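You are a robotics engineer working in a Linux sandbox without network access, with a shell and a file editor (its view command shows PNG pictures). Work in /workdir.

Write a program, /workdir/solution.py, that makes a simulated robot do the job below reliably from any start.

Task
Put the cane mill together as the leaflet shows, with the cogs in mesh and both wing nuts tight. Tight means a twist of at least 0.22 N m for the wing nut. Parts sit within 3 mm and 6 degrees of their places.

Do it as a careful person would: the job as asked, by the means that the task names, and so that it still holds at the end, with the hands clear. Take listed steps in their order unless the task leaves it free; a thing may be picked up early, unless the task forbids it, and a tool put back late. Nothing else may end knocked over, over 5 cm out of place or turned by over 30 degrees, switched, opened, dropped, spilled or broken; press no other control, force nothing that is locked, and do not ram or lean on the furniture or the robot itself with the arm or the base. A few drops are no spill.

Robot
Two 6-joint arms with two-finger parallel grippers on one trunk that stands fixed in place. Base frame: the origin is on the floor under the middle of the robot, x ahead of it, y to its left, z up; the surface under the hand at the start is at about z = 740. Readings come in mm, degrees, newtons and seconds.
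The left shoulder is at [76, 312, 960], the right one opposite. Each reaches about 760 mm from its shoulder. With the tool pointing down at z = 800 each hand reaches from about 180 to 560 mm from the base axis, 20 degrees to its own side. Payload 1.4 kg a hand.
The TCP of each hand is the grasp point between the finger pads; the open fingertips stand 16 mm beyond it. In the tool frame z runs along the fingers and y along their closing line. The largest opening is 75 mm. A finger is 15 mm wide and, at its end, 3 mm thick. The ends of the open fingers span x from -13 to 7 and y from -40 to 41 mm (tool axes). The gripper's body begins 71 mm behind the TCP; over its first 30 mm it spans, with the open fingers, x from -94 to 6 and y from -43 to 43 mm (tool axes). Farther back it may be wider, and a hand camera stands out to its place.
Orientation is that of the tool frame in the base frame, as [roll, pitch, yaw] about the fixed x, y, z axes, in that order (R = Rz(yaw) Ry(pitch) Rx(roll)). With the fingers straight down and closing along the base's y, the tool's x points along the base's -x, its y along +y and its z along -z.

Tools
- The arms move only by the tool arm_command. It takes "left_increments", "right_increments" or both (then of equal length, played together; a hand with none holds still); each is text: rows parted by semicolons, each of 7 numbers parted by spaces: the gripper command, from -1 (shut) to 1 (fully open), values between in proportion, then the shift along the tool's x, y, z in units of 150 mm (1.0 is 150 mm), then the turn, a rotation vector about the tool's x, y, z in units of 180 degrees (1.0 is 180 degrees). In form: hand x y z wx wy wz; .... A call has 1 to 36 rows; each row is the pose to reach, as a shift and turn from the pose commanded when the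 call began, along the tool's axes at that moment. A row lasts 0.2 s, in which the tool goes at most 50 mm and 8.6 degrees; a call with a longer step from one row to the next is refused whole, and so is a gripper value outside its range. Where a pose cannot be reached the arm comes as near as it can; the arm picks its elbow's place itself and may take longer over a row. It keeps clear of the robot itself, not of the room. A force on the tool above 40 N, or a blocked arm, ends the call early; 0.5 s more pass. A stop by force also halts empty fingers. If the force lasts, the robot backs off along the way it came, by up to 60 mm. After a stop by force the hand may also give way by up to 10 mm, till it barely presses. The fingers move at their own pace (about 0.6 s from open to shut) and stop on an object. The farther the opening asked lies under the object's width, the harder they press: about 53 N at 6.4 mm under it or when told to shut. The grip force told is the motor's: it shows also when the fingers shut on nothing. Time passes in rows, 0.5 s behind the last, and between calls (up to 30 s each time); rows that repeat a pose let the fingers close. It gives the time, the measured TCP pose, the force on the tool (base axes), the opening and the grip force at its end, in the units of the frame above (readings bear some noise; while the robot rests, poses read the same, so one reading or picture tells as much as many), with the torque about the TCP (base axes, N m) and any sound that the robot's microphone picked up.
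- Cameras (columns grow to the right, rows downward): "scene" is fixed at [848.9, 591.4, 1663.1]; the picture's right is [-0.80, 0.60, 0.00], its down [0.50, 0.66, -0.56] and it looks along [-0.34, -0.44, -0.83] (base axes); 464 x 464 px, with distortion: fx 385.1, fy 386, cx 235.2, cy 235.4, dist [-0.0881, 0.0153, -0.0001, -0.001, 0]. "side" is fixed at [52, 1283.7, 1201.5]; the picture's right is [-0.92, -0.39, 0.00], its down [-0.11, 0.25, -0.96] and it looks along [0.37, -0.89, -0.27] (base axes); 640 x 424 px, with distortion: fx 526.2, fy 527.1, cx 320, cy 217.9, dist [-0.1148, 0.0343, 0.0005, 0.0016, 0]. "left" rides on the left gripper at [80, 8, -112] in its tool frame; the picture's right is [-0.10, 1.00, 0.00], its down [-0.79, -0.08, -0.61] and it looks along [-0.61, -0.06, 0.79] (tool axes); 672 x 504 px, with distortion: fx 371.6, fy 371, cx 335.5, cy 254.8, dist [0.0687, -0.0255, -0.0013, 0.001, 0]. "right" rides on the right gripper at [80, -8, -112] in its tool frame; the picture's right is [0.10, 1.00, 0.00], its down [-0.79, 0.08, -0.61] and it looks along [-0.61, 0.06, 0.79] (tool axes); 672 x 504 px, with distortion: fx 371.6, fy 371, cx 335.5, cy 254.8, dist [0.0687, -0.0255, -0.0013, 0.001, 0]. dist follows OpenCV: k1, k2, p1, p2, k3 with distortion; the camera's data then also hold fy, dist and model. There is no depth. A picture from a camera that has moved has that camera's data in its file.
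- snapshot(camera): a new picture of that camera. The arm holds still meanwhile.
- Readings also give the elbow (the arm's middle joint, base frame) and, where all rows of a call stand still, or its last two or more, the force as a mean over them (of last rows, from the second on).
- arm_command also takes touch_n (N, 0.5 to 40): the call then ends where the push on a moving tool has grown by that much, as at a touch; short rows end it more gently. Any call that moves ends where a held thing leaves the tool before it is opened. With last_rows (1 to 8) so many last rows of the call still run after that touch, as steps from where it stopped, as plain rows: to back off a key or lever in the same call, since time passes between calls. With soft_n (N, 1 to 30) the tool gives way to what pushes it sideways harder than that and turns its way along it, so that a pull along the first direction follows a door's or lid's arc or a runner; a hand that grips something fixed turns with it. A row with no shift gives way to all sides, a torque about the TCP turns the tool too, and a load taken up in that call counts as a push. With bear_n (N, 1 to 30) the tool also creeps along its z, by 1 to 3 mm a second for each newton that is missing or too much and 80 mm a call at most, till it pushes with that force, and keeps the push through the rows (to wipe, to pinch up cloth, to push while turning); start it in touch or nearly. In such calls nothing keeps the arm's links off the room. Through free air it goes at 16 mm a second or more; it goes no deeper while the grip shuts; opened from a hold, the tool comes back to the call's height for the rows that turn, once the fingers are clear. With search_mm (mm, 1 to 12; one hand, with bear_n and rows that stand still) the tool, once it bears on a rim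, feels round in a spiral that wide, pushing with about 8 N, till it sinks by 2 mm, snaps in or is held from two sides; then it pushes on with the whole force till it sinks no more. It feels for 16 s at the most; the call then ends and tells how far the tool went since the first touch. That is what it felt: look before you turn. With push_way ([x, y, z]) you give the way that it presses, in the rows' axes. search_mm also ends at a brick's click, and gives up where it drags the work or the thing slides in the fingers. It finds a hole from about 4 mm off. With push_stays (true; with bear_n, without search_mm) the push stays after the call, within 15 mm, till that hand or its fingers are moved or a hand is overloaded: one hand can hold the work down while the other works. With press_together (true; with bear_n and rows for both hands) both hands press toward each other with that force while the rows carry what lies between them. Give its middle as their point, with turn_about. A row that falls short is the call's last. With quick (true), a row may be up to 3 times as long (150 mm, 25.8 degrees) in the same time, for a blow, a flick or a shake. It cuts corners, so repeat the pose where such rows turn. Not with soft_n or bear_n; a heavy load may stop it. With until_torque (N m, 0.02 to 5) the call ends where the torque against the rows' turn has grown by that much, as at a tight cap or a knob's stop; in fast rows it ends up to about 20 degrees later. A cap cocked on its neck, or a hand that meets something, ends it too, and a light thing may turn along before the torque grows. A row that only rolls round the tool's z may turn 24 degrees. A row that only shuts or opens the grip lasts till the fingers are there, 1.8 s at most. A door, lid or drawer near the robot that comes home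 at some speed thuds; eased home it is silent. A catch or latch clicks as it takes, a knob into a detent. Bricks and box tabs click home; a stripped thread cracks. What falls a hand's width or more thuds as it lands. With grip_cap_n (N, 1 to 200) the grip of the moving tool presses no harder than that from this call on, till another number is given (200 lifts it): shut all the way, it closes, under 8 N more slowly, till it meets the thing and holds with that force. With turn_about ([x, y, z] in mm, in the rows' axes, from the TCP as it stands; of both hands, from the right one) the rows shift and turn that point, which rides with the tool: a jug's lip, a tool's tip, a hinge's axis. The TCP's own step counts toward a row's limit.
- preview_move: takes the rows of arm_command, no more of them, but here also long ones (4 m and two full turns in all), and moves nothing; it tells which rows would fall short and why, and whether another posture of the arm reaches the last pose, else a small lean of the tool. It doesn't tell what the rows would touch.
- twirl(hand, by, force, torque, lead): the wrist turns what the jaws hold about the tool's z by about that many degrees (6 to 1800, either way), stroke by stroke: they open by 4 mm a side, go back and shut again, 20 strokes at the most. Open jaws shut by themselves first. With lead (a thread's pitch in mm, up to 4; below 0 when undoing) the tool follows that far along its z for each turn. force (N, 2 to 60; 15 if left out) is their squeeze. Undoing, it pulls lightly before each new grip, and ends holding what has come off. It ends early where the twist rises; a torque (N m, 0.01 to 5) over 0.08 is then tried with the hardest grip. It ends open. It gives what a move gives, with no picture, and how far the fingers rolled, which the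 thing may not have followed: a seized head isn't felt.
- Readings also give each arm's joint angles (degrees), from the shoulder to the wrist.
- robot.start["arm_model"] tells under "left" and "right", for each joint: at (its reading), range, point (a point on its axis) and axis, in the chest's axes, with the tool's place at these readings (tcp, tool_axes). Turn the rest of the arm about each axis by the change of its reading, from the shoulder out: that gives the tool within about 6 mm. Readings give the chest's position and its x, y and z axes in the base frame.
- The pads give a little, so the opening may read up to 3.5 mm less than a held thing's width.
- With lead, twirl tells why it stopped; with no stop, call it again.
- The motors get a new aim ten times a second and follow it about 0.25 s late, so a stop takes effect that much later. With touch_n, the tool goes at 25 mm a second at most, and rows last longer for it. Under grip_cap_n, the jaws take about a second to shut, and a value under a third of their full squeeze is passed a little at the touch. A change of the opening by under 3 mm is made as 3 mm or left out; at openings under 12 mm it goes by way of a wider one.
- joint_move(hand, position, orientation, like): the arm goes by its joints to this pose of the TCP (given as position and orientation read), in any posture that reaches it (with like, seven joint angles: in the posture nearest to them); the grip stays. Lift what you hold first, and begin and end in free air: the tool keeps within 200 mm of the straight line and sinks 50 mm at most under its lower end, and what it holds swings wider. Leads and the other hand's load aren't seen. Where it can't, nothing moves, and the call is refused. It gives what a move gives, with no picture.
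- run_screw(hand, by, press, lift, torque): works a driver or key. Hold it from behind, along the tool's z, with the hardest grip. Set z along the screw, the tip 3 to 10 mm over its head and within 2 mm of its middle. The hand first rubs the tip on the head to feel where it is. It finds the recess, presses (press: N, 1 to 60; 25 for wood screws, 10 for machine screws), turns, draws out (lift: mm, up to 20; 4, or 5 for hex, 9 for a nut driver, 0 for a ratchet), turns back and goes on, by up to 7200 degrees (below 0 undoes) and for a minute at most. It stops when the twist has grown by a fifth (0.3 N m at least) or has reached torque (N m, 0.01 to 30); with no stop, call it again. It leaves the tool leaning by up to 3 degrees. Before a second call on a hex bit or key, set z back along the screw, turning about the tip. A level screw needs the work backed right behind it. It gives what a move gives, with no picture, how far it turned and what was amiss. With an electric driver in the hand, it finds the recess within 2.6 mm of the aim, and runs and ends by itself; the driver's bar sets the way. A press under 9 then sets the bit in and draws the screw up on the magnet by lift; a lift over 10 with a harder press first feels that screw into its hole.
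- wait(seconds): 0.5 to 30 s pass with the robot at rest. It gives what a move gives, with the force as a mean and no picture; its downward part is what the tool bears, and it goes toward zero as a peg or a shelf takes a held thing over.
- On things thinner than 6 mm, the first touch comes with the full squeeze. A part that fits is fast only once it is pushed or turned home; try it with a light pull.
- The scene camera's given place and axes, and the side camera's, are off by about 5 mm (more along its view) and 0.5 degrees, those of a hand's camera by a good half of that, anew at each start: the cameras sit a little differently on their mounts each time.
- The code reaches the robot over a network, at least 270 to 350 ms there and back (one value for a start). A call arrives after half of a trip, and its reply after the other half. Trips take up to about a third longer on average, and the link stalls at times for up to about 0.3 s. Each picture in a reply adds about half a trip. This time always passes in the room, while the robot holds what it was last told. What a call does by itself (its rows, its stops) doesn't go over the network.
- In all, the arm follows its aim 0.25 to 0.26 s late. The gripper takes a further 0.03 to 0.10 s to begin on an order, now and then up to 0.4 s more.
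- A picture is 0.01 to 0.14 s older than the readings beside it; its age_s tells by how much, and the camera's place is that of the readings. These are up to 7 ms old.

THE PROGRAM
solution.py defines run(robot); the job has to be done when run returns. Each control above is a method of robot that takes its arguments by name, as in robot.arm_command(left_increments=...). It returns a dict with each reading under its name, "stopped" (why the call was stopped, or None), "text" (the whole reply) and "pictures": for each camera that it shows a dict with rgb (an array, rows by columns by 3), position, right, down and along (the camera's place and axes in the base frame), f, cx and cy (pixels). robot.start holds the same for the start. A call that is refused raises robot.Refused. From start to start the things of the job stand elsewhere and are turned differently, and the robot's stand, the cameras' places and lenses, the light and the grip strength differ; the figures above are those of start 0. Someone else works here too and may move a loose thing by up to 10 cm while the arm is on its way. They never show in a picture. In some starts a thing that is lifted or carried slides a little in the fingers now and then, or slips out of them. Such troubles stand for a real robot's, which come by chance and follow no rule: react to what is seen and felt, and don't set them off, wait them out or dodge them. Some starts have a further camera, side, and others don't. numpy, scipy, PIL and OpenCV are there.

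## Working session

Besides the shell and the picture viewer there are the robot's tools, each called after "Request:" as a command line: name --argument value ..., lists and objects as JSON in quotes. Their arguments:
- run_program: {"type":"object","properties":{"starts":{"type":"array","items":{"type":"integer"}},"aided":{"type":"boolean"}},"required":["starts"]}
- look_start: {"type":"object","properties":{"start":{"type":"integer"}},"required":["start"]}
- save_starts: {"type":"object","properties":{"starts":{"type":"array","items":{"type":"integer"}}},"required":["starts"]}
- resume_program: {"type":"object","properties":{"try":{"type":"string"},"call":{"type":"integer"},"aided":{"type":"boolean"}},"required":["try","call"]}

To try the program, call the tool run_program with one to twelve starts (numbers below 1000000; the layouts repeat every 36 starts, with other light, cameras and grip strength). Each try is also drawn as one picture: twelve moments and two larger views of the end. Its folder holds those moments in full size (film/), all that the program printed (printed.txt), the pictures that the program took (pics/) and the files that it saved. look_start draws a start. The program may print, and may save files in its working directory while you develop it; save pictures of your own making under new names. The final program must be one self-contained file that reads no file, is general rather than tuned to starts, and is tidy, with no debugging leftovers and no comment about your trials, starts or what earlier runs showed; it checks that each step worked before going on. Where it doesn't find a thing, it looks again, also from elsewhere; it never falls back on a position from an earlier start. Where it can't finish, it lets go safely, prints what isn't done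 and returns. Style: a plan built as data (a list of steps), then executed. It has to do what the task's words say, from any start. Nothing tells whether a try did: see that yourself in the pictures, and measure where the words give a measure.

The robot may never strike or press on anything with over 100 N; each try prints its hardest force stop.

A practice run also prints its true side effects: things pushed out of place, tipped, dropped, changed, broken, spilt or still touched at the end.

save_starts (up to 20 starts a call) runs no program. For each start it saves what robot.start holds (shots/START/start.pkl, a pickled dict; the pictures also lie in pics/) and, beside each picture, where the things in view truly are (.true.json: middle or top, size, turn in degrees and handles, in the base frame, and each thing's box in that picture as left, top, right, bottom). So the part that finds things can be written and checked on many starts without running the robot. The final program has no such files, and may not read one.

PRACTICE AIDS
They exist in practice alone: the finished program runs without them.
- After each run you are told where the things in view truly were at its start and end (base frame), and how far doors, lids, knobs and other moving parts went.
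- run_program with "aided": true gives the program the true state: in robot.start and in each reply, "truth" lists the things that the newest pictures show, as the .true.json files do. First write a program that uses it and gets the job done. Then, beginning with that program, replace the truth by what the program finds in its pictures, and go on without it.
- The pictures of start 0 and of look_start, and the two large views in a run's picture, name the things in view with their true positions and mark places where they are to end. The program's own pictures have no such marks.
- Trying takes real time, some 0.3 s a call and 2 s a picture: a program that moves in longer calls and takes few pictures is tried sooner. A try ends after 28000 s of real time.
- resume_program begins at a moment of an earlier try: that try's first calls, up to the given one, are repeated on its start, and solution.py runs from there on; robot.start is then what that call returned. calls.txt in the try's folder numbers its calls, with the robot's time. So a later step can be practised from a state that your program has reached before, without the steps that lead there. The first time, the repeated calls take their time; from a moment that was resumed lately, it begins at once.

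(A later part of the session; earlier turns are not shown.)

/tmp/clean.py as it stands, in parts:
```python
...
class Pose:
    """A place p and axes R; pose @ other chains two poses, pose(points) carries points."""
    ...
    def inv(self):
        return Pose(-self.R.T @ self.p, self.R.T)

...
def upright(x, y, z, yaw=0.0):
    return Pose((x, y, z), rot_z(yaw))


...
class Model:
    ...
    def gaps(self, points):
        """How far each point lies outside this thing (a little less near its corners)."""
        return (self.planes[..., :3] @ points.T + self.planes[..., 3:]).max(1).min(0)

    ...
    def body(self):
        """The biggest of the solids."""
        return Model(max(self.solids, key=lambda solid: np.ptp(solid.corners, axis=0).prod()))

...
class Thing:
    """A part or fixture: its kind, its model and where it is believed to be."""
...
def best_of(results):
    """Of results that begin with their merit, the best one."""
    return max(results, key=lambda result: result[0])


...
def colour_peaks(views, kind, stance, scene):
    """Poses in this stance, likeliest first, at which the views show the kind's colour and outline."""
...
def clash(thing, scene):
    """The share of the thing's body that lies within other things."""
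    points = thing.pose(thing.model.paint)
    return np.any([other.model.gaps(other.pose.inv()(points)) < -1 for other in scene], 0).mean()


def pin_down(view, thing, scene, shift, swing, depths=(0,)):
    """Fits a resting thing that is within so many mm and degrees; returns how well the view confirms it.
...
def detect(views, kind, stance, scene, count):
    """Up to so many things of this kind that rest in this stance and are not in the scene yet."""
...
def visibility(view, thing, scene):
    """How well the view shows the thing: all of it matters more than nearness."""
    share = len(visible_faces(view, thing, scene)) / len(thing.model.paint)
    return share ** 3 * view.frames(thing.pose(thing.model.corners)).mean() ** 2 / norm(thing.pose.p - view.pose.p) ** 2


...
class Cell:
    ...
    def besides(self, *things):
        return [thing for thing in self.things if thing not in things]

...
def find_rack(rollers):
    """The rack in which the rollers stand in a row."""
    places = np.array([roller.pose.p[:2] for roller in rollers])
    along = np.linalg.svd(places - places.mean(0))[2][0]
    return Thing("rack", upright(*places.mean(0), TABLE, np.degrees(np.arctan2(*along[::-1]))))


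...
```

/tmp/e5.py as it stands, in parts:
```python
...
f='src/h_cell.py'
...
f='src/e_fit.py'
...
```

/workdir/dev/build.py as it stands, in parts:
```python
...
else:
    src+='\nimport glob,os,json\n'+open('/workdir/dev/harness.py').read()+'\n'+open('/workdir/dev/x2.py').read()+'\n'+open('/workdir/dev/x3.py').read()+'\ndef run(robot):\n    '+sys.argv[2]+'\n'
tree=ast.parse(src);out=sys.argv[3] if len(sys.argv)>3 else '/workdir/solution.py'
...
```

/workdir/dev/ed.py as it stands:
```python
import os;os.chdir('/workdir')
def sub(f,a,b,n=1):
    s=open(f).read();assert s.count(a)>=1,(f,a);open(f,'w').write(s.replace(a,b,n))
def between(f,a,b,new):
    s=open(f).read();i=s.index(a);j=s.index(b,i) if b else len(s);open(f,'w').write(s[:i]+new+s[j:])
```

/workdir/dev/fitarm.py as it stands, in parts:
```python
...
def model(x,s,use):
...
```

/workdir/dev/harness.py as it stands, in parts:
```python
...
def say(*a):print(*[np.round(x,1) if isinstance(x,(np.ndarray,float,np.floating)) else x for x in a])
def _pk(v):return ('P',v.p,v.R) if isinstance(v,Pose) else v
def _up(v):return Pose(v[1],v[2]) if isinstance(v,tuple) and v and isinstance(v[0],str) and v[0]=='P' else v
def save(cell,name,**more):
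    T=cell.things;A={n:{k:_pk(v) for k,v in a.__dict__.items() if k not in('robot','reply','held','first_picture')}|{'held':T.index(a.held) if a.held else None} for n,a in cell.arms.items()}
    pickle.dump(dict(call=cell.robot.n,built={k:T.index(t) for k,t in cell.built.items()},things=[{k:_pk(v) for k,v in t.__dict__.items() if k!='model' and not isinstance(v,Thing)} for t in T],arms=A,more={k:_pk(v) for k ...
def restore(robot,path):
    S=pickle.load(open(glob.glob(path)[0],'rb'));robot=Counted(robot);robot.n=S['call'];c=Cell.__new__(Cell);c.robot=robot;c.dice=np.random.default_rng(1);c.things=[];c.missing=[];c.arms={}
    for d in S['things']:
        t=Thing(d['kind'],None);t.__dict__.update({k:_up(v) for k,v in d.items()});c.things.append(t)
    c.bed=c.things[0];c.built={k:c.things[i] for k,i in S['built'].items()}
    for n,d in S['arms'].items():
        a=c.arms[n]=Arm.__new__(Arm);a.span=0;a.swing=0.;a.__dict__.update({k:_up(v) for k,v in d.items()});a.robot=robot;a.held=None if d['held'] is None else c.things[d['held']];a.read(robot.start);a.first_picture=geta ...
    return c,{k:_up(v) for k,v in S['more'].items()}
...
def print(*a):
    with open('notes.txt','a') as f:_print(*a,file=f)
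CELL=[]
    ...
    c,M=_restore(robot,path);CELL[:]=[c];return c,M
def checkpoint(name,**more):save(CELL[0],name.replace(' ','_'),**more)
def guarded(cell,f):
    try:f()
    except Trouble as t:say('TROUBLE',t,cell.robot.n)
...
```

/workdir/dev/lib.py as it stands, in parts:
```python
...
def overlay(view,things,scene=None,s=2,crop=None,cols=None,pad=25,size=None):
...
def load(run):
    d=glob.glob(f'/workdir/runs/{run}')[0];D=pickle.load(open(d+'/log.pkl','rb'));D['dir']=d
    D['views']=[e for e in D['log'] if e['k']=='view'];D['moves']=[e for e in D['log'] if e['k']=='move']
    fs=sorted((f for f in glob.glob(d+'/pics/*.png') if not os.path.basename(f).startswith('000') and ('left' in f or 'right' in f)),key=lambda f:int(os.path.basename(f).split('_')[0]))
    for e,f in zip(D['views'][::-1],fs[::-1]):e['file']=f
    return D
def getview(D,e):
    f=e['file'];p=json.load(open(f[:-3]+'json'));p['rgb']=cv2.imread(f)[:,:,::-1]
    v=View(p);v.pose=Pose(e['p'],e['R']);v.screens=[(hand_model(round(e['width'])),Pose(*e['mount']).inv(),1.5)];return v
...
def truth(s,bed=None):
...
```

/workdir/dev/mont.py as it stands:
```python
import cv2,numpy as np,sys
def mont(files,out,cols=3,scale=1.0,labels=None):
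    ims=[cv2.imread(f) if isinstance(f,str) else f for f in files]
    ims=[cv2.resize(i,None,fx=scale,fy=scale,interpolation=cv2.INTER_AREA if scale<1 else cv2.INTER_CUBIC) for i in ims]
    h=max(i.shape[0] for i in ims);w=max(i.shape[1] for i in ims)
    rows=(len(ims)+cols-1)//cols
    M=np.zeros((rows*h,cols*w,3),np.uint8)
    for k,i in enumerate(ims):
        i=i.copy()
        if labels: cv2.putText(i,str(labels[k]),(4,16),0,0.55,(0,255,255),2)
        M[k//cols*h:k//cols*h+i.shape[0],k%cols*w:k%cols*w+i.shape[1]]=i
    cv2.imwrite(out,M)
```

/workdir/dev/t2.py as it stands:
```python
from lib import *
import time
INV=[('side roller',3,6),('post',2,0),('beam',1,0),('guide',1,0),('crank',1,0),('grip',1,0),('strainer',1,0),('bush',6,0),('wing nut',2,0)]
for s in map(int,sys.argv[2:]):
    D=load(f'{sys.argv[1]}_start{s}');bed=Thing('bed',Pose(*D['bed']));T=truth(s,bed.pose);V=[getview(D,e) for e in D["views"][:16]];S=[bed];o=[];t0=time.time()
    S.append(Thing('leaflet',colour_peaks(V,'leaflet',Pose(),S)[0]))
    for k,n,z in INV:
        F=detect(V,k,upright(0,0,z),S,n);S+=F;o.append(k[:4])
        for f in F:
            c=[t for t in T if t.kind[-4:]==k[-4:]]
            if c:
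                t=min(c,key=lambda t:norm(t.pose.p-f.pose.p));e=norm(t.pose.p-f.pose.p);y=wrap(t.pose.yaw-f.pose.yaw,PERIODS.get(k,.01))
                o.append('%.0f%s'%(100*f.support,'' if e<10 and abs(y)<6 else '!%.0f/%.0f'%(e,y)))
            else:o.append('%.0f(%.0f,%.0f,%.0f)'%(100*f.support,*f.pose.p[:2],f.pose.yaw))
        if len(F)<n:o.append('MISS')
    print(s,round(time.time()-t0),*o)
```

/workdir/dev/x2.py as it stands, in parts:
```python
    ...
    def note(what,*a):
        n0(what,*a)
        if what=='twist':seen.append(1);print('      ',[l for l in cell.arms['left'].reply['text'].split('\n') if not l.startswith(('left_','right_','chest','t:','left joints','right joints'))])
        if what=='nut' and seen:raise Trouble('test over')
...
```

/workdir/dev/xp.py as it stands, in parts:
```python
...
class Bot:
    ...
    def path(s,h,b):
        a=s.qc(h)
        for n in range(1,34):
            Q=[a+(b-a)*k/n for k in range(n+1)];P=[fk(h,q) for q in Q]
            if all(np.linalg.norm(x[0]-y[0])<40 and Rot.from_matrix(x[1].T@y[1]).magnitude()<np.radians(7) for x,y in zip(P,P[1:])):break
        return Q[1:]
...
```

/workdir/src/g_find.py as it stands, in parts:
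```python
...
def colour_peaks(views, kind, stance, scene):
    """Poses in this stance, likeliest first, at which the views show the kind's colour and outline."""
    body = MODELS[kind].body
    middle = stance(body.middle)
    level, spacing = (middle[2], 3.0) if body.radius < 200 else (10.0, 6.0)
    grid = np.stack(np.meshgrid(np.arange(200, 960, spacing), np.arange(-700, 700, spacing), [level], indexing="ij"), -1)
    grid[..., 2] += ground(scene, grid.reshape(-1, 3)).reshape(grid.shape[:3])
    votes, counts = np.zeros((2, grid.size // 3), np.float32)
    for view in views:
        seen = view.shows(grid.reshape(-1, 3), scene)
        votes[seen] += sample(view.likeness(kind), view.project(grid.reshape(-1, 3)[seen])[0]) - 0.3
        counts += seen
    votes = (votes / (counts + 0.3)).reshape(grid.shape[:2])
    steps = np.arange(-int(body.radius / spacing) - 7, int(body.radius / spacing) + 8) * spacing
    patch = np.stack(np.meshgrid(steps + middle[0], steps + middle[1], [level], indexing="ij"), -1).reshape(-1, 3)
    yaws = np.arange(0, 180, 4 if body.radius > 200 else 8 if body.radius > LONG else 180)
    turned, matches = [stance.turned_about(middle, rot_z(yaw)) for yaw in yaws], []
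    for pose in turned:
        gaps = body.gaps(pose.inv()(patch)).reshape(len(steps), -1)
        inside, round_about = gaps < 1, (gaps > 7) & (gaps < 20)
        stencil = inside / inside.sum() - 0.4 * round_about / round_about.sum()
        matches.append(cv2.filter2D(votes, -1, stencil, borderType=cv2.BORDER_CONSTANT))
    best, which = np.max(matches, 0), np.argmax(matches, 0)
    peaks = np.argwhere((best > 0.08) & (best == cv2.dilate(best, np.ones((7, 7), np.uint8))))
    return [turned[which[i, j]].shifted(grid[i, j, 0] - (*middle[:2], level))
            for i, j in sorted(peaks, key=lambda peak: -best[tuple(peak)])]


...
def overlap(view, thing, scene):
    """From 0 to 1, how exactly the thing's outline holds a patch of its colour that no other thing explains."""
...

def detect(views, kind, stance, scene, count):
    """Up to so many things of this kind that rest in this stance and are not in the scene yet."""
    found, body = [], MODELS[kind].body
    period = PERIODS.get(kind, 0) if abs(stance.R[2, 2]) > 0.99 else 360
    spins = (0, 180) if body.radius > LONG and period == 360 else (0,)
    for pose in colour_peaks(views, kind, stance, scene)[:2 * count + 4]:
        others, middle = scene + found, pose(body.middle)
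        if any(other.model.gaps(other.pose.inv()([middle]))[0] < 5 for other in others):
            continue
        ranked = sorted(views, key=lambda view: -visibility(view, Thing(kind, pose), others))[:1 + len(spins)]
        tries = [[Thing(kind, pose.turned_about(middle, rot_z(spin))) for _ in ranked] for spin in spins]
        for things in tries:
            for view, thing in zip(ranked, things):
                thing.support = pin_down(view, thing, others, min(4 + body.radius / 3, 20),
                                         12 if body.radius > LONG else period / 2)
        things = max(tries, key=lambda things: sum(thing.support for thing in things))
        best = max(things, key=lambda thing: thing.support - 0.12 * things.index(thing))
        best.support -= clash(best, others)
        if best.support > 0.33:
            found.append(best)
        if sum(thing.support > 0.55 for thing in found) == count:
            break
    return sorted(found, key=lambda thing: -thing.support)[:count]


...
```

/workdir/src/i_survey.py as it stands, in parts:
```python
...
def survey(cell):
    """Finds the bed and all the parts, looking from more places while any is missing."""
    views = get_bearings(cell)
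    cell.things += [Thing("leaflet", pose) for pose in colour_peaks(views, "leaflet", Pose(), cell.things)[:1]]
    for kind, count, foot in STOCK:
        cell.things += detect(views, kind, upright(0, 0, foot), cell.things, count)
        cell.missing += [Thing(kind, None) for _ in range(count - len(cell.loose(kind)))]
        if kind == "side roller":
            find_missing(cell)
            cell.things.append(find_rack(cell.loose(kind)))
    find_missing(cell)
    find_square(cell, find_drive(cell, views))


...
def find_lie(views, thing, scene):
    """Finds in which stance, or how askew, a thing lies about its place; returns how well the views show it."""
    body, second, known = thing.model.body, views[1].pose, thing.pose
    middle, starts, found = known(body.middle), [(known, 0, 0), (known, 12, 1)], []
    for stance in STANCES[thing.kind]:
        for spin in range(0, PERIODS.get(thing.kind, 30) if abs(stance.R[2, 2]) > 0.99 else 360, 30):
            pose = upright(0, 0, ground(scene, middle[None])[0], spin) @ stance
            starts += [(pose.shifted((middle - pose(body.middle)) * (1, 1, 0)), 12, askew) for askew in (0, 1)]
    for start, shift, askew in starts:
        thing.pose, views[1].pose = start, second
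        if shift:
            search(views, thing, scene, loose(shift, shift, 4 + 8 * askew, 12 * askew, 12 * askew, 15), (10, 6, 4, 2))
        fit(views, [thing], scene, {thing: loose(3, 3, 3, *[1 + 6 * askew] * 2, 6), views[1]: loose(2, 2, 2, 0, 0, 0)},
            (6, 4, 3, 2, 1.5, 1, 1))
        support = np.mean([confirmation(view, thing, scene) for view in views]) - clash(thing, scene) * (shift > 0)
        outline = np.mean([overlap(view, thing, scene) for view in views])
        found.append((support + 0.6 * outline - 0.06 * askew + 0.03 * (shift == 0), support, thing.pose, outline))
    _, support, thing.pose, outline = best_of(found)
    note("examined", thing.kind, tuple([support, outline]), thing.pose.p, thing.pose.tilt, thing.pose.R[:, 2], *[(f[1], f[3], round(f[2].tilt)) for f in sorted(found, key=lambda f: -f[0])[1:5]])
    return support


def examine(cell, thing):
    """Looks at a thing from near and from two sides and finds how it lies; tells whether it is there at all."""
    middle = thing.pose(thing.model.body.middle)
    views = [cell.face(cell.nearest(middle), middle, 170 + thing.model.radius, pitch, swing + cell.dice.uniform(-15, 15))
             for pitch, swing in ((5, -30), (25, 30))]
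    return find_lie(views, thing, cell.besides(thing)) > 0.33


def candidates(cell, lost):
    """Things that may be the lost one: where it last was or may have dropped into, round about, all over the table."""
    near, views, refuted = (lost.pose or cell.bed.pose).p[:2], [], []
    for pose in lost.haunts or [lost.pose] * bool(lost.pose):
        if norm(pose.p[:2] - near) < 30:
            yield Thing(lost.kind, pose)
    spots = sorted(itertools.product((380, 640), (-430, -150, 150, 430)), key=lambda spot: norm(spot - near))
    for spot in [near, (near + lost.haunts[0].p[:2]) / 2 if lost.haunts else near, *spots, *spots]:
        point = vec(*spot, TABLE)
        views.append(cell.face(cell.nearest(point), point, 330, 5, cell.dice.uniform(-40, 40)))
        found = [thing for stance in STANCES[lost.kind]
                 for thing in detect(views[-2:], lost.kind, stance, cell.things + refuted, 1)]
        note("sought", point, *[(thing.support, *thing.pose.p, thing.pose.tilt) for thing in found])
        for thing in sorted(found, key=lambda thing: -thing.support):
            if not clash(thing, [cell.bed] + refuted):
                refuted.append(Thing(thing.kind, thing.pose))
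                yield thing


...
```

```bash
cd /workdir/dev; python3 - <<'EOF'
from ed import *
sub('dev/harness.py',"def _pk(v):return ('P',v.p,v.R) if isinstance(v,Pose) else v","def _pk(v):return ('P',v.p,v.R) if isinstance(v,Pose) else [_pk(x) for x in v] if isinstance(v,list) else v")
sub('dev/harness.py',"def _up(v):return Pose(v[1],v[2]) if","def _up(v):return [_up(x) for x in v] if isinstance(v,list) else Pose(v[1],v[2]) if")
sub('dev/harness.py',"def checkpoint(name,**more):save(CELL[0],name.replace(' ','_'),**more)","def checkpoint(name,**more):\n    try:save(CELL[0],name.replace(' ','_'),**more)\n    except Exception as e:print('no checkpoint',repr(e)[:200])")
sub('dev/harness.py',"c.missing=[];c.arms={}","c.missing=[];c.arms={}")
EOF
cd ../runs; for s in 100 101 102 103; do echo == $s; grep -v '^ *File\|\^\|^Traceback' 029_start$s/notes.txt | cut -c1-260 | head -30; done
```

```text
== 100
    36 102 square end 0.5 0.4 0.2 [-0.1 -2.4 -0.5  0.  -0.1  0.4]
    38 105 square end 0.9 0.6 0.6 [ 0.3 -1.5 -0.3  0.2 -0.  -2. ]
    38 105 strainer
    38 105 plan True right 4.5 [ 3.2  2.7 -9.1] 0.0 0.0 18.0
    40 112 far 0.7 [ 484.6 -351.3  737.4]
    42 115 near 0.7 [ 484.6 -350.7  737.9]
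    49 128 LETTING FALL strainer [ 482.6 -350.3  772.2]
strainer: the strainer has slipped out of the fingers
    51 132 strainer
    56 143 examined strainer 0.6 0.6 [ 470.2 -350.8  737. ] 1.5 [0. 0. 1.] 0.6 0.6 2.0 0.5 0.6 1.0 0.4 0.6 96.0 0.4 0.6 95.0
    56 143 plan True right 4.8 [ 3.2  2.7 -9.1] 0.0 0.0 18.0
    58 152 far 0.7 [ 470.7 -350.   737.9]
    60 155 near 0.7 [ 471.  -349.4  738.2]
    66 168 took 41.6 [-0.1 -1.  -1.7] [-0.3  0.1 -0.3]
    try:f()
    note(name);_carry(cell,STEP[name]._replace(onto=(),work=fit_part))
    cell.built[step.name] = step.work(cell, step)
    checkpoint(step.name + "_held", goal=hold.goal)
    def checkpoint(name,**more):save(CELL[0],name.replace(' ','_'),**more)
    pickle.dump(dict(call=cell.robot.n,built={k:T.index(t) for k,t in cell.built.items()},things=[{k:_pk(v) for k,v in t.__dict__.items() if k!='model' and not isinstance(v,Thing)} for t in T],arms=A,more={k:_pk(v) for k,v in more.items()}),open(f'cp_{name}.pk
_pickle.PicklingError: Can't pickle <class '<run_path>.Pose'>: import of module '<run_path>' failed

real 232 cpu 44 MB 376
== 101
    38 99 sought [534.2  23.1 740. ]
    40 104 sought [534.2  23.1 740. ]
    42 110 sought [640. 150. 740.]
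    44 116 sought [380. 150. 740.] 0.5 923.9 -690.7 738.3 0.0
    47 126 sought [ 640. -150.  740.] 0.5 455.7 188.5 787.7 90.0
    52 142 examined post 0.0 0.0 [453.9 219.3 749.6] 89.8 [ 1.  -0.1  0. ] 0.0 0.0 90.0 0.1 0.0 79.0 -0.0 0.0 0.0 0.0 0.0 26.0
    55 152 sought [ 380. -150.  740.] 0.4 561.7 176.8 739.6 0.0
    58 162 sought [640. 430. 740.] 0.4 742.3 507.0 754.5 90.0
    62 172 examined post 0.6 0.8 [682.2 461.3 735.5] 0.5 [ 0. -0.  1.] 0.3 0.7 1.0 0.3 0.8 1.0 0.3 0.7 0.0 0.3 0.6 0.0
    64 182 square end 0.2 0.2 0.3 [-7.2 -4.6  0.6  0.  -0.1 -5.7]
    66 185 square end 0.5 0.5 0.5 [-3.4 -0.7 -3.4  0.1 -0.   0.2]
    68 188 square end 0.9 0.6 0.7 [-6.6 -1.5  1.6  0.3 -0.  -9. ]
    70 192 square end 1.1 0.7 0.9 [-8.5 -0.3  4.8 -0.1 -0.1 -2.5]
    70 192 right roller
    70 192 plan True left 6.0 [ 5.2 -3.8 -7.7] 0.0 0.0 104.0
    72 200 far 0.5 [438.  264.8 746. ]
    74 202 near 0.6 [439.5 264.6 745.9]
    80 214 LETTING FALL side roller [440.1 264.5 765.3]
right roller: the side roller has slipped out of the fingers
    82 217 right roller
    87 227 examined side roller 0.6 0.6 [435.7 263.5 744.4] 0.1 [0. 0. 1.] 0.6 0.6 0.0 0.5 0.6 2.0 0.4 0.6 0.0 0.2 0.5 84.0
    87 227 plan True left 5.9 [ 5.2 -3.8 -7.7] 0.0 0.0 104.0
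    89 239 far 0.5 [437.7 264.7 745.8]
    91 242 near 0.5 [439.1 264.9 745.9]
    97 254 took 11.2 [-1.1 -1.1 -3.7] [-0.  -0.   0.8]
    try:f()
    note(name);_carry(cell,STEP[name]._replace(onto=(),work=fit_part))
    cell.built[step.name] = step.work(cell, step)
    checkpoint(step.name + "_held", goal=hold.goal)
    def checkpoint(name,**more):save(CELL[0],name.replace(' ','_'),**more)
== 102
    38 104 square end 0.6 0.5 0.2 [-3.5 -1.7  0.5 -0.3  0.1  3.2]
    40 108 square end 1.3 0.8 0.5 [-3.3 -1.4  0.6 -0.3 -0.   2.7]
    40 108 right wing nut
    40 108 plan True right 10.4 [ 1.4  4.  -9.1] 0.0 0.0 10.0
    42 114 far 0.5 [ 435.7 -296.7  738.6]
    44 117 near 0.5 [ 435.2 -295.2  739.5]
    50 129 took 15.7 [-0.5 -0.7 -2.2] [0.9 0.  0.8]
    try:f()
    note(name);_carry(cell,STEP[name]._replace(onto=(),work=fit_part))
    cell.built[step.name] = step.work(cell, step)
    checkpoint(step.name + "_held", goal=hold.goal)
    def checkpoint(name,**more):save(CELL[0],name.replace(' ','_'),**more)
    pickle.dump(dict(call=cell.robot.n,built={k:T.index(t) for k,t in cell.built.items()},things=[{k:_pk(v) for k,v in t.__dict__.items() if k!='model' and not isinstance(v,Thing)} for t in T],arms=A,more={k:_pk(v) for k,v in more.items()}),open(f'cp_{name}.pk
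_pickle.PicklingError: Can't pickle <class '<run_path>.Pose'>: import of module '<run_path>' failed

real 184 cpu 34 MB 361
== 103
    36 99 sought [518.6  46.2 740. ] 0.5 594.9 287.8 778.0 90.0
    40 109 examined post 0.3 0.0 [595.4 288.1 778.2] 90.1 [-1.  -0.1 -0. ] 0.2 0.0 83.0 0.1 0.0 90.0 0.1 0.0 0.0 0.1 0.0 90.0
    42 117 square end 0.6 0.5 0.3 [-2.5  1.   0.5 -0.1  0.  -5.5]
    44 122 square end 1.1 0.7 0.6 [-2.2  1.6  0.   0.1 -0.1  2. ]
    44 122 beam
    44 122 plan False right 17.2 [-0.   1.7 -9.8] 0.0 0.0 11.0
    46 130 far 0.8 [ 527.5 -156.6  737.2]
    48 132 near 0.1 [ 530.4 -150.8  733.1]
beam: the beam has been moved
    48 132 beam
    54 145 examined beam 0.6 0.8 [ 506.3 -142.8  738.3] 0.3 [0. 0. 1.] 0.6 0.7 1.0 0.6 0.7 1.0 0.4 0.8 1.0 0.2 0.8 10.0
    54 145 plan False right 18.2 [-0.1  3.4 -9.4] 0.0 0.0 11.0
    56 154 far 0.8 [ 500.9 -143.   737.2]
    58 157 near 0.7 [ 500.5 -142.4  737.8]
    64 170 took 43.8 [-0.5 -0.3 -5.4] [ 0.2 -0.  -1.5]
    try:f()
    note(name);_carry(cell,STEP[name]._replace(onto=(),work=fit_part))
    cell.built[step.name] = step.work(cell, step)
    checkpoint(step.name + "_held", goal=hold.goal)
    def checkpoint(name,**more):save(CELL[0],name.replace(' ','_'),**more)
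    pickle.dump(dict(call=cell.robot.n,built={k:T.index(t) for k,t in cell.built.items()},things=[{k:_pk(v) for k,v in t.__dict__.items() if k!='model' and not isinstance(v,Thing)} for t in T],arms=A,more={k:_pk(v) for k,v in more.items()}),open(f'cp_{name}.pk
_pickle.PicklingError: Can't pickle <class '<run_path>.Pose'>: import of module '<run_path>' failed

real 244 cpu 45 MB 367
```

```bash
cd /workdir/dev; cat > /tmp/s3.py <<'EOF'
import sys;sys.path.insert(0,'/workdir/dev')
from lib import *
import lib
ims=[]
for s in map(int,sys.argv[2:]):
    D=load(f'{sys.argv[1]}_start{s}');bed=Thing('bed',Pose(*D['bed']));T=truth(s,bed.pose);V=[getview(D,e) for e in D["views"][:16]];S=[bed]
    S.append(Thing('leaflet',colour_peaks(V,'leaflet',Pose(),S)[0]))
    S+=detect(V,'side roller',upright(0,0,6),S,3);S.append(find_rack(S[2:]))
    print(s,[t.pose.p for t in T if t.kind=='post'],[t.pose.p for t in S])
    for p in colour_peaks(V,'post',upright(0,0,0),S)[:9]:
        t=Thing('post',p);vs=sorted(V,key=lambda v:-visibility(v,t,S))[:3];o=[]
        for v in vs:
            t=Thing('post',p);o.append((V.index(v),round(pin_down(v,t,S,4+t.model.radius/3,45),2),round(clash(t,S),2)))
        print(p.p,o,min(x.model.gaps(x.pose.inv()([p(t.model.middle)]))[0] for x in S))
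    ims+=[overlay(v,[t for t in T if t.kind=='post']+S[2:],s=.75) for v in V[3:8]]+[np.zeros((378,504,3),np.uint8)]
cv2.imwrite('m0.png',np.vstack([np.hstack(ims[i:i+3]) for i in range(0,len(ims),3)]))
EOF
python3 /tmp/s3.py 029 101 103
```

```text
101 [array([420.66, 467.76, 740.  ]), array([674.52, 459.02, 740.  ])] [array([534.17,  23.09, 774.  ]), array([806., 110., 740.]), array([436.93, 265.18, 745.01]), array([535.95, 254.06, 748.04]), array([616.27, 241.01, 745.2 ]), array([529.72, 253.41, 740.  ])]
[416. 467. 740.] [(6, np.float64(0.68), np.float64(0.0)), (7, np.float64(0.77), np.float64(0.0)), (9, np.float64(0.79), np.float64(0.0))] 152.36855258908
[ 938. -685.  740.] [(11, np.float64(0.1), np.float64(0.0)), (10, np.float64(0.12), np.float64(0.0)), (1, np.float64(0.17), np.float64(0.0))] 521.451412170261
[ 944. -358.  740.] [(11, np.float64(0.05), np.float64(0.0)), (12, np.float64(0.05), np.float64(0.0)), (13, np.float64(0.09), np.float64(0.0))] 202.71317830441217
[ 944. -142.  740.] [(8, np.float64(0.03), np.float64(0.0)), (13, np.float64(0.06), np.float64(0.0)), (9, np.float64(0.07), np.float64(0.0))] 117.00041740583686
[938. 683. 740.] [(3, np.float64(0.14), np.float64(0.0)), (5, np.float64(0.22), np.float64(0.0)), (2, -0.24, np.float64(0.0))] 369.9131413753021
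[ 944. -271.  740.] [(11, np.float64(0.05), np.float64(0.0)), (13, np.float64(0.09), np.float64(0.0)), (2, np.float64(0.04), np.float64(0.0))] 146.9065895243283
[ 944. -205.  740.] [(13, np.float64(0.07), np.float64(0.0)), (8, np.float64(0.1), np.float64(0.0)), (10, np.float64(0.12), np.float64(0.0))] 131.60575727765828
[ 944. -220.  740.] [(13, np.float64(0.07), np.float64(0.0)), (8, np.float64(0.07), np.float64(0.0)), (2, np.float64(0.15), np.float64(0.0))] 135.08321915190143
[944. 359. 740.] [(3, np.float64(0.04), np.float64(0.0)), (4, np.float64(0.0), np.float64(0.0)), (5, np.float64(0.06), np.float64(0.0))] 56.988857435477314
103 [array([492.1, 461.8, 740. ]), array([585.15, 523.26, 740.  ])] [array([518.62,  46.16, 774.  ]), array([824., -16., 740.]), array([516.05, 290.28, 744.59]), array([427.56, 282.2 , 744.99]), array([603.77, 297.53, 743.73]), array([515.79, 290.  , 740.  ])]
[485. 455. 740.] [(5, np.float64(0.77), np.float64(0.0)), (6, np.float64(0.74), np.float64(0.0)), (8, np.float64(0.74), np.float64(0.0))] 115.24351124786028
[944. 212. 740.] [(3, np.float64(0.11), np.float64(0.0)), (5, np.float64(0.11), np.float64(0.0)), (0, -0.24, np.float64(0.0))] 52.81320745739566
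[881. 683. 740.] [(3, np.float64(0.09), np.float64(0.0)), (9, np.float64(0.17), np.float64(0.0)), (5, np.float64(0.1), np.float64(0.0))] 333.86537991424154
[914. 218. 740.] [(3, np.float64(0.09), np.float64(0.0)), (5, np.float64(0.12), np.float64(0.0)), (0, -0.24, np.float64(0.0))] 24.282750087836433
[ 557. -610.  740.] [(12, np.float64(0.21), np.float64(0.0)), (15, np.float64(0.1), np.float64(0.0)), (13, np.float64(0.06), np.float64(0.0))] 366.31998562977515
[944. 317. 740.] [(3, np.float64(0.06), np.float64(0.0)), (4, np.float64(0.06), np.float64(0.0)), (5, np.float64(0.13), np.float64(0.0))] 110.60920579305878
[ 944. -382.  740.] [(11, np.float64(0.1), np.float64(0.0)), (12, np.float64(0.07), np.float64(0.0)), (13, np.float64(0.1), np.float64(0.0))] 151.96498229328915
[ 944. -247.  740.] [(11, np.float64(0.09), np.float64(0.0)), (13, np.float64(0.08), np.float64(0.0)), (12, np.float64(0.08), np.float64(0.0))] 37.46252136625321
[ 944. -334.  740.] [(11, np.float64(0.07), np.float64(0.0)), (12, np.float64(0.07), np.float64(0.0)), (13, np.float64(0.12), np.float64(0.0))] 103.99422259637254
```

View /workdir/dev/m0.png

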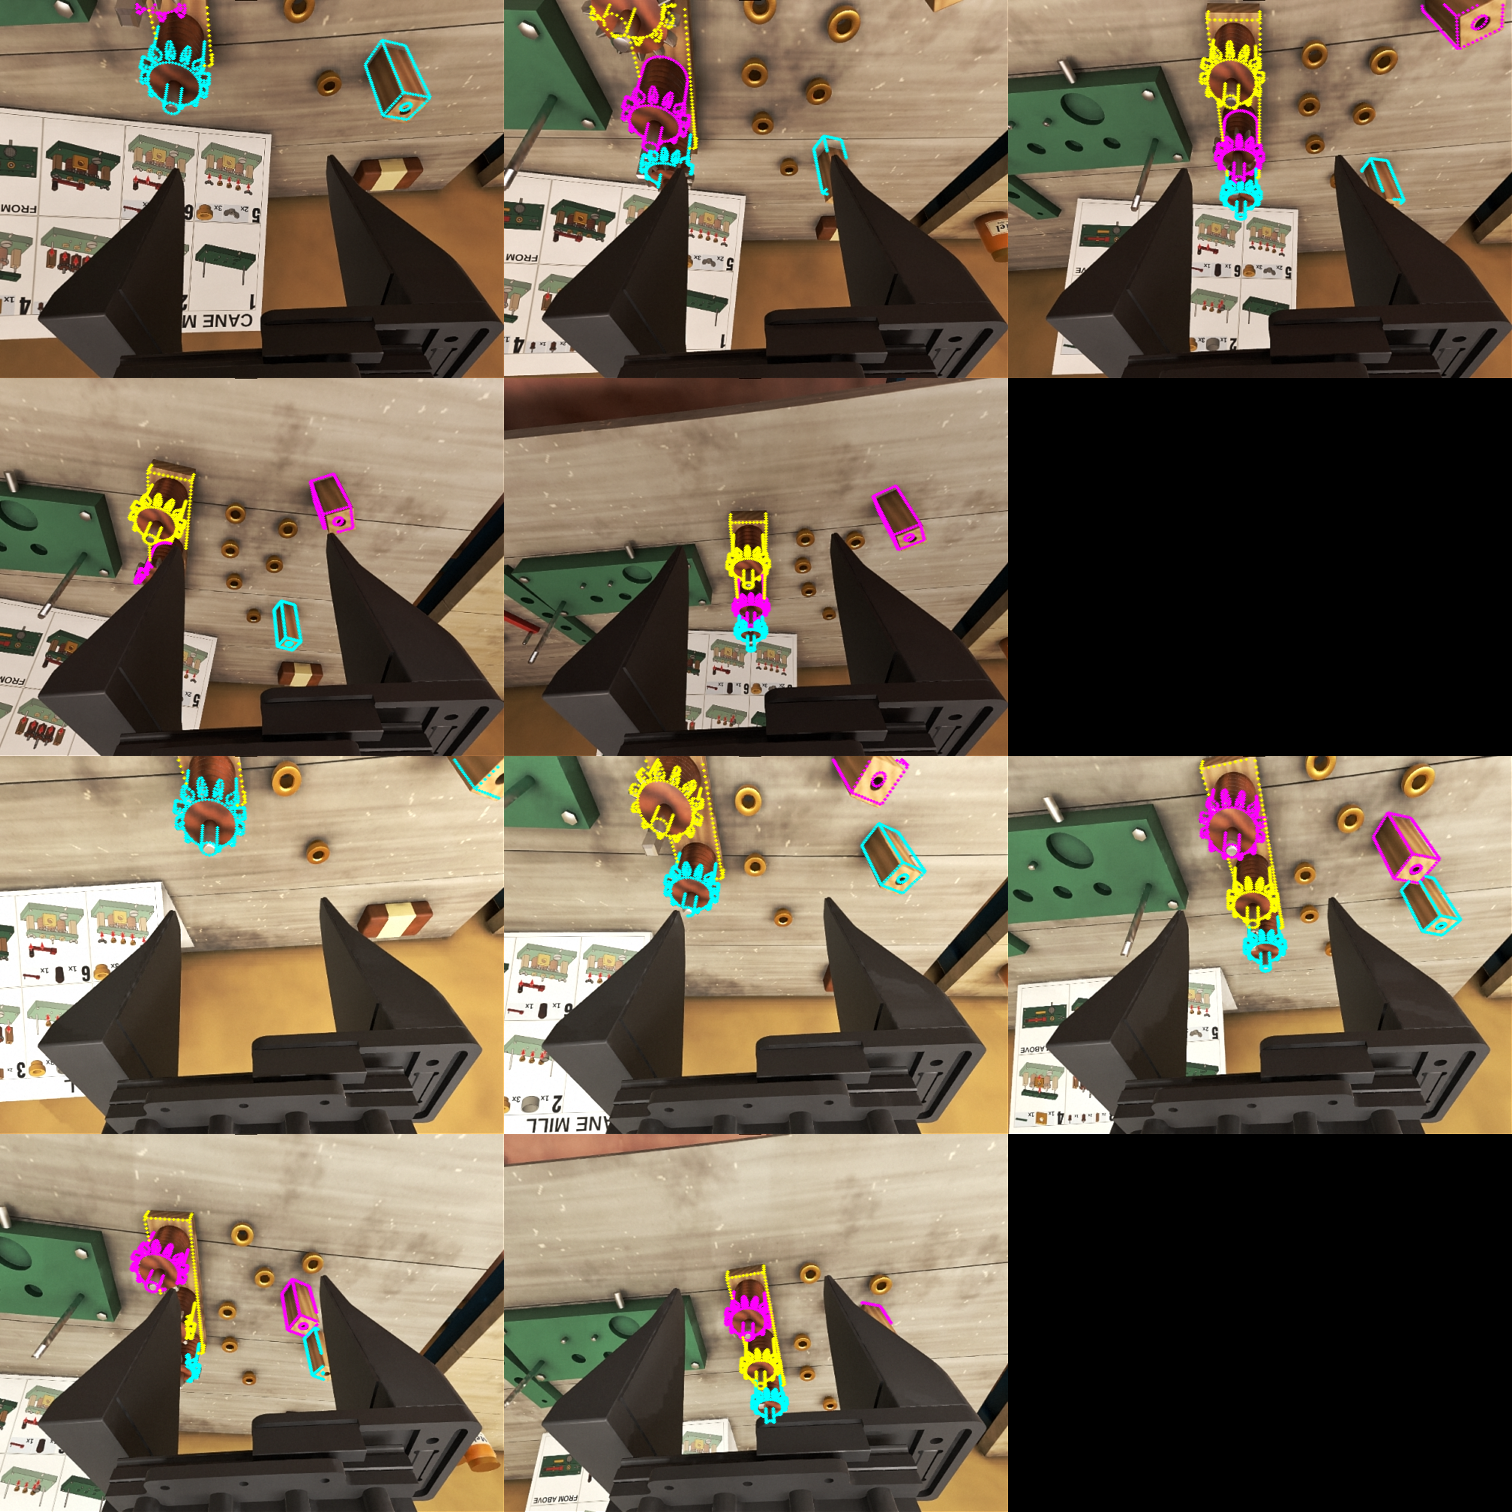

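```bash
cd /workdir/dev; python3 - <<'EOF'
from ed import *
sub('src/g_find.py','''    level, spacing = (middle[2], 3.0) if body.radius < 200 else (10.0, 6.0)
    grid = np.stack(np.meshgrid(np.arange(200, 960, spacing), np.arange(-700, 700, spacing), [level], indexing="ij"), -1)
''','''    level, spacing, far = (middle[2], 3.0, 860) if body.radius < 200 else (10.0, 6.0, 960)
    grid = np.stack(np.meshgrid(np.arange(240, far, spacing), np.arange(-660, 660, spacing), [level], indexing="ij"), -1)
''')
sub('src/g_find.py','''def detect(views, kind, stance, scene, count):
    """Up to so many things of this kind that rest in this stance and are not in the scene yet."""''','''def detect(views, kind, stance, scene, count, peaks):
    """Up to count things of this kind that rest in this stance and are not in the scene, among so many colour peaks."""''')
sub('src/g_find.py','[:2 * count + 4]','[:peaks]')
sub('src/i_survey.py','cell.things, count)','cell.things, count, 2 * count + 12)')
sub('src/i_survey.py','cell.things + refuted, 1)','cell.things + refuted, 1, 6)')
sub('src/i_survey.py','''        found.append((support + 0.6 * outline - 0.06 * askew + 0.03 * (shift == 0), support, thing.pose, outline))
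    _, support, thing.pose, outline = best_of(found)
    note("examined", thing.kind, tuple([support, outline]), thing.pose.p, thing.pose.tilt, thing.pose.R[:, 2], *[(f[1], f[3], round(f[2].tilt)) for f in sorted(found, key=lambda f: -f[0])[1:5]])
    return support
''','''        found.append((support + 0.6 * outline - 0.06 * askew + 0.03 * (shift == 0), thing.pose))
    merit, thing.pose = best_of(found)
    note("examined", thing.kind, round(merit, 2), thing.pose.p, thing.pose.tilt, thing.pose.R[:, 2], tuple([overlap(view, thing, scene) for view in views]), *[(f[0] * 100, round(f[1].tilt)) for f in sorted(found, key=lambda f: -f[0])[1:5]])
    return merit
''')
sub('src/i_survey.py','cell.besides(thing)) > 0.33','cell.besides(thing)) > 0.52')
sub('dev/t2.py','S,n);','S,n,2*n+12);')
sub('dev/t2.py',"o.append(k[:4])","o.append(k[:4]);S+=[find_rack(F)]*(k=='side roller')")
EOF
(python3 t2.py 029 100 101 & python3 t2.py 029 102 103; wait) 2>&1 | tail; python3 t2.py 028 2 8
```

```text
100 18 side 68 62 48 post 67 67 beam 86 guid 72 cran 54 grip 56 stra 74 bush 68 66 64 62 53 41 wing 64(385,-261,-64) 61(454,-435,-95)
101 16 side 59 57 56!14/-3 post 77!10/1 68 beam 88 guid 63 cran 66 grip 76 stra 66 bush 77 75 71!18/0 68 65 58 wing 63(446,-389,62) 55(380,-243,73)
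102 19 side 69 64!5/8 62 post 80 78 beam 85 guid 74 cran 58 grip 76 stra 66 bush 80 69 68 67 67 53 wing 60(391,-240,-92) 54(435,-298,-53)
103 16 side 65 60 58 post 77 74 beam 86 guid 68 cran 60 grip 65 stra 48 bush 77 77 75 74 68 66 wing 64(387,-347,70) 64(441,-341,85)
2 19 side 70!2/-14 54 52 post 66 61 beam 85 guid 70 cran 72 grip 53 stra 60 bush 71 60 58 53 51 36 wing 55(419,-252,-91) 52(423,-353,-88)
8 17 side 72 56 49 post 72 58 beam 88 guid 78 cran 58 grip 71 stra 59 bush 70 67 66 61 55 48 wing 63(339,-252,66) 52(467,-347,73)
```

```bash
cd /workdir/dev; python3 build.py dev "T={104:['strainer','left lower bush','middle lower bush','right lower bush'],105:['right roller','right post','guide','left lower bush'],106:['right wing nut','crank','grip','left wing nut'],107:['beam','drive roller','right wing nut','left lower bush']}
    drop_test(robot,T[start_no()],1300) if start_no() in T else full(robot)"
```

```text
2530 lines
```

Request:
run_program --starts '[104,105,106,107]'

```text
start 104: the program ran to its end; ended at 1375 s after 266 calls; force stops 0; side effects: none; picture: runs/030_start104/film.png
truly, at the start (base frame, mm): brass bush middle [466.0, 351.0, 749.0], turned -113.0 degrees; brass bush middle [433.0, 407.0, 749.0], turned -104.0 degrees; brass bush middle [663.0, 368.0, 749.0], turned -112.0 degrees; brass bush middle [519.0, 355.0, 749.0], turned -79.0 degrees; brass bush middle [531.0, 415.0, 749.0], turned -78.0 degrees; brass bush middle [594.0, 417.0, 749.0], turned -73.0 degrees; long drive roller middle [457.0, 272.0, 819.0], turned -96.0 degrees; side roller middle [370.0, 282.0, 803.0], turned -96.0 degrees; side roller middle [545.0, 263.0, 803.0], turned -96.0 degrees; mill post middle [443.0, 486.0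, 781.0], turned -120.0 degrees; mill post middle [530.0, 491.0, 781.0], turned -74.0 degrees; green top beam middle [552.0, -153.0, 749.0], turned 13.0 degrees; cane guide middle [741.0, -302.0, 771.0], turned -58.0 degrees; juice strainer middle [667.0, -332.0, 752.0], turned -84.0 degrees; red crank middle [558.0, -261.0, 761.0], turned -7.0 degrees; crank grip middle [564.0, -326.0, 763.0], turned -112.0 degrees
truly, at the end (base frame, mm): brass bush middle [466.0, 351.0, 749.0], turned -113.0 degrees; brass bush middle [356.0, 549.0, 749.0], turned 13.0 degrees; brass bush middle [663.0, 368.0, 749.0], turned -112.0 degrees; brass bush middle [519.0, 355.0, 749.0], turned -79.0 degrees; brass bush middle [531.0, 415.0, 749.0], turned -78.0 degrees; brass bush middle [594.0, 417.0, 749.0], turned -73.0 degrees; long drive roller middle [457.0, 272.0, 819.0], turned -96.0 degrees; side roller middle [370.0, 282.0, 803.0], turned -96.0 degrees; side roller middle [545.0, 263.0, 803.0], turned -96.0 degrees; mill post middle [443.0, 486.0, 781.0], turned -120.0 degrees; mill post middle [530.0, 491.0, 781.0], turned -74.0 degrees; green top beam middle [552.0, -153.0, 749.0], turned 13.0 degrees; cane guide middle [741.0, -302.0, 771.0], turned -58.0 degrees; juice strainer middle [639.0, -300.0, 752.0], turned -114.0 degrees; red crank middle [558.0, -261.0, 761.0], turned -7.0 degrees; crank grip middle [564.0, -326.0, 763.0], turned -112.0 degrees

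start 105: the program ran to its end; ended at 1186 s after 435 calls; force stops 0; side effects: none; picture: runs/030_start105/film.png
truly, at the start (base frame, mm): brass bush middle [381.0, 360.0, 749.0], turned -115.0 degrees; brass bush middle [478.0, 365.0, 749.0], turned -66.0 degrees; brass bush middle [629.0, 372.0, 749.0], turned -102.0 degrees; brass bush middle [351.0, 434.0, 749.0], turned -58.0 degrees; brass bush middle [436.0, 442.0, 749.0], turned -121.0 degrees; brass bush middle [679.0, 414.0, 749.0], turned -90.0 degrees; long drive roller middle [485.0, 250.0, 819.0], turned -106.0 degrees; side roller middle [400.0, 274.0, 803.0], turned -106.0 degrees; side roller middle [570.0, 226.0, 803.0], turned -106.0 degrees; mill post middle [516.0, 527.0, 781.0], turned -119.0 degrees; mill post middle [509.0, 435.0, 781.0], turned -80.0 degrees; green top beam middle [513.0, -162.0, 749.0], turned -3.0 degrees; cane guide middle [618.0, -322.0, 771.0], turned -116.0 degrees; juice strainer middle [533.0, -335.0, 752.0], turned -121.0 degrees; red crank middle [558.0, -237.0, 761.0], turned -15.0 degrees; crank grip middle [474.0, -313.0, 763.0], turned -95.0 degrees
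truly, at the end (base frame, mm):

start 106: the program ran to its end; ended at 468 s after 179 calls; force stops 0; side effects: none; picture: runs/030_start106/film.png
truly, at the start (base frame, mm): brass bush middle [393.0, 357.0, 749.0], turned -73.0 degrees; brass bush middle [498.0, 371.0, 749.0], turned -114.0 degrees; brass bush middle [590.0, 342.0, 749.0], turned -120.0 degrees; brass bush middle [382.0, 418.0, 749.0], turned -83.0 degrees; brass bush middle [467.0, 437.0, 749.0], turned -107.0 degrees; brass bush middle [617.0, 428.0, 749.0], turned -70.0 degrees; long drive roller middle [472.0, 260.0, 819.0], turned -84.0 degrees; side roller middle [385.0, 251.0, 803.0], turned -84.0 degrees; side roller middle [560.0, 270.0, 803.0], turned -84.0 degrees; mill post middle [378.0, 518.0, 781.0], turned -127.0 degrees; mill post middle [643.0, 496.0, 781.0], turned -53.0 degrees; green top beam middle [543.0, -173.0, 749.0], turned 5.0 degrees; cane guide middle [697.0, -358.0, 771.0], turned -77.0 degrees; juice strainer middle [536.0, -325.0, 752.0], turned -92.0 degrees; red crank middle [561.0, -267.0, 761.0], turned 0.0 degrees; crank grip middle [494.0, -454.0, 763.0], turned -91.0 degrees
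truly, at the end (base frame, mm): brass bush middle [393.0, 357.0, 749.0], turned -73.0 degrees; brass bush middle [498.0, 371.0, 749.0], turned -114.0 degrees; brass bush middle [590.0, 342.0, 749.0], turned -120.0 degrees; brass bush middle [382.0, 418.0, 749.0], turned -83.0 degrees; brass bush middle [467.0, 437.0, 749.0], turned -107.0 degrees; brass bush middle [617.0, 428.0, 749.0], turned -70.0 degrees; long drive roller middle [472.0, 260.0, 819.0], turned -84.0 degrees; side roller middle [385.0, 251.0, 803.0], turned -84.0 degrees; side roller middle [560.0, 270.0, 803.0], turned -84.0 degrees; mill post middle [378.0, 518.0, 781.0], turned -127.0 degrees; mill post middle [643.0, 496.0, 781.0], turned -53.0 degrees; green top beam middle [543.0, -173.0, 749.0], turned 5.0 degrees; cane guide middle [697.0, -358.0, 771.0], turned -77.0 degrees; juice strainer middle [536.0, -325.0, 752.0], turned -93.0 degrees; red crank middle [356.0, -123.0, 761.0], turned -91.0 degrees; crank grip middle [373.0, 118.0, 763.0], turned -91.0 degrees

start 107: the program ran to its end; ended at 875 s after 319 calls; force stops 0; side effects: none; picture: runs/030_start107/film.png
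truly, at the start (base frame, mm): brass bush middle [393.0, 354.0, 749.0], turned -98.0 degrees; brass bush middle [555.0, 364.0, 749.0], turned -99.0 degrees; brass bush middle [716.0, 342.0, 749.0], turned -109.0 degrees; brass bush middle [494.0, 420.0, 749.0], turned -110.0 degrees; brass bush middle [633.0, 354.0, 749.0], turned -119.0 degrees; brass bush middle [738.0, 417.0, 749.0], turned -76.0 degrees; long drive roller middle [496.0, 248.0, 819.0], turned -85.0 degrees; side roller middle [409.0, 240.0, 803.0], turned -85.0 degrees; side roller middle [584.0, 256.0, 803.0], turned -85.0 degrees; mill post middle [428.0, 466.0, 781.0], turned -113.0 degrees; mill post middle [554.0, 414.0, 781.0], turned -75.0 degrees; green top beam middle [536.0, -154.0, 749.0], turned 2.0 degrees; cane guide middle [611.0, -376.0, 771.0], turned -83.0 degrees; juice strainer middle [553.0, -319.0, 752.0], turned -78.0 degrees; red crank middle [532.0, -244.0, 761.0], turned -7.0 degrees; crank grip middle [691.0, -336.0, 763.0], turned -96.0 degrees
truly, at the end (base frame, mm): brass bush middle [520.0, 92.0, 773.0], turned 175.0 degrees; brass bush middle [555.0, 364.0, 749.0], turned -99.0 degrees; brass bush middle [716.0, 342.0, 749.0], turned -109.0 degrees; brass bush middle [494.0, 420.0, 749.0], turned -110.0 degrees; brass bush middle [633.0, 354.0, 749.0], turned -119.0 degrees; brass bush middle [738.0, 417.0, 749.0], turned -76.0 degrees; long drive roller middle [417.0, 12.0, 776.0], turned -92.0 degrees; side roller middle [408.0, 241.0, 803.0], turned -88.0 degrees; side roller middle [584.0, 256.0, 803.0], turned -85.0 degrees; mill post middle [428.0, 466.0, 781.0], turned -113.0 degrees; mill post middle [554.0, 414.0, 781.0], turned -75.0 degrees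; green top beam middle [346.0, 149.0, 749.0], turned 87.0 degrees; cane guide middle [611.0, -376.0, 771.0], turned -83.0 degrees; juice strainer middle [553.0, -319.0, 752.0], turned -78.0 degrees; red crank middle [532.0, -244.0, 761.0], turned -7.0 degrees; crank grip middle [691.0, -336.0, 763.0], turned -96.0 degrees
```

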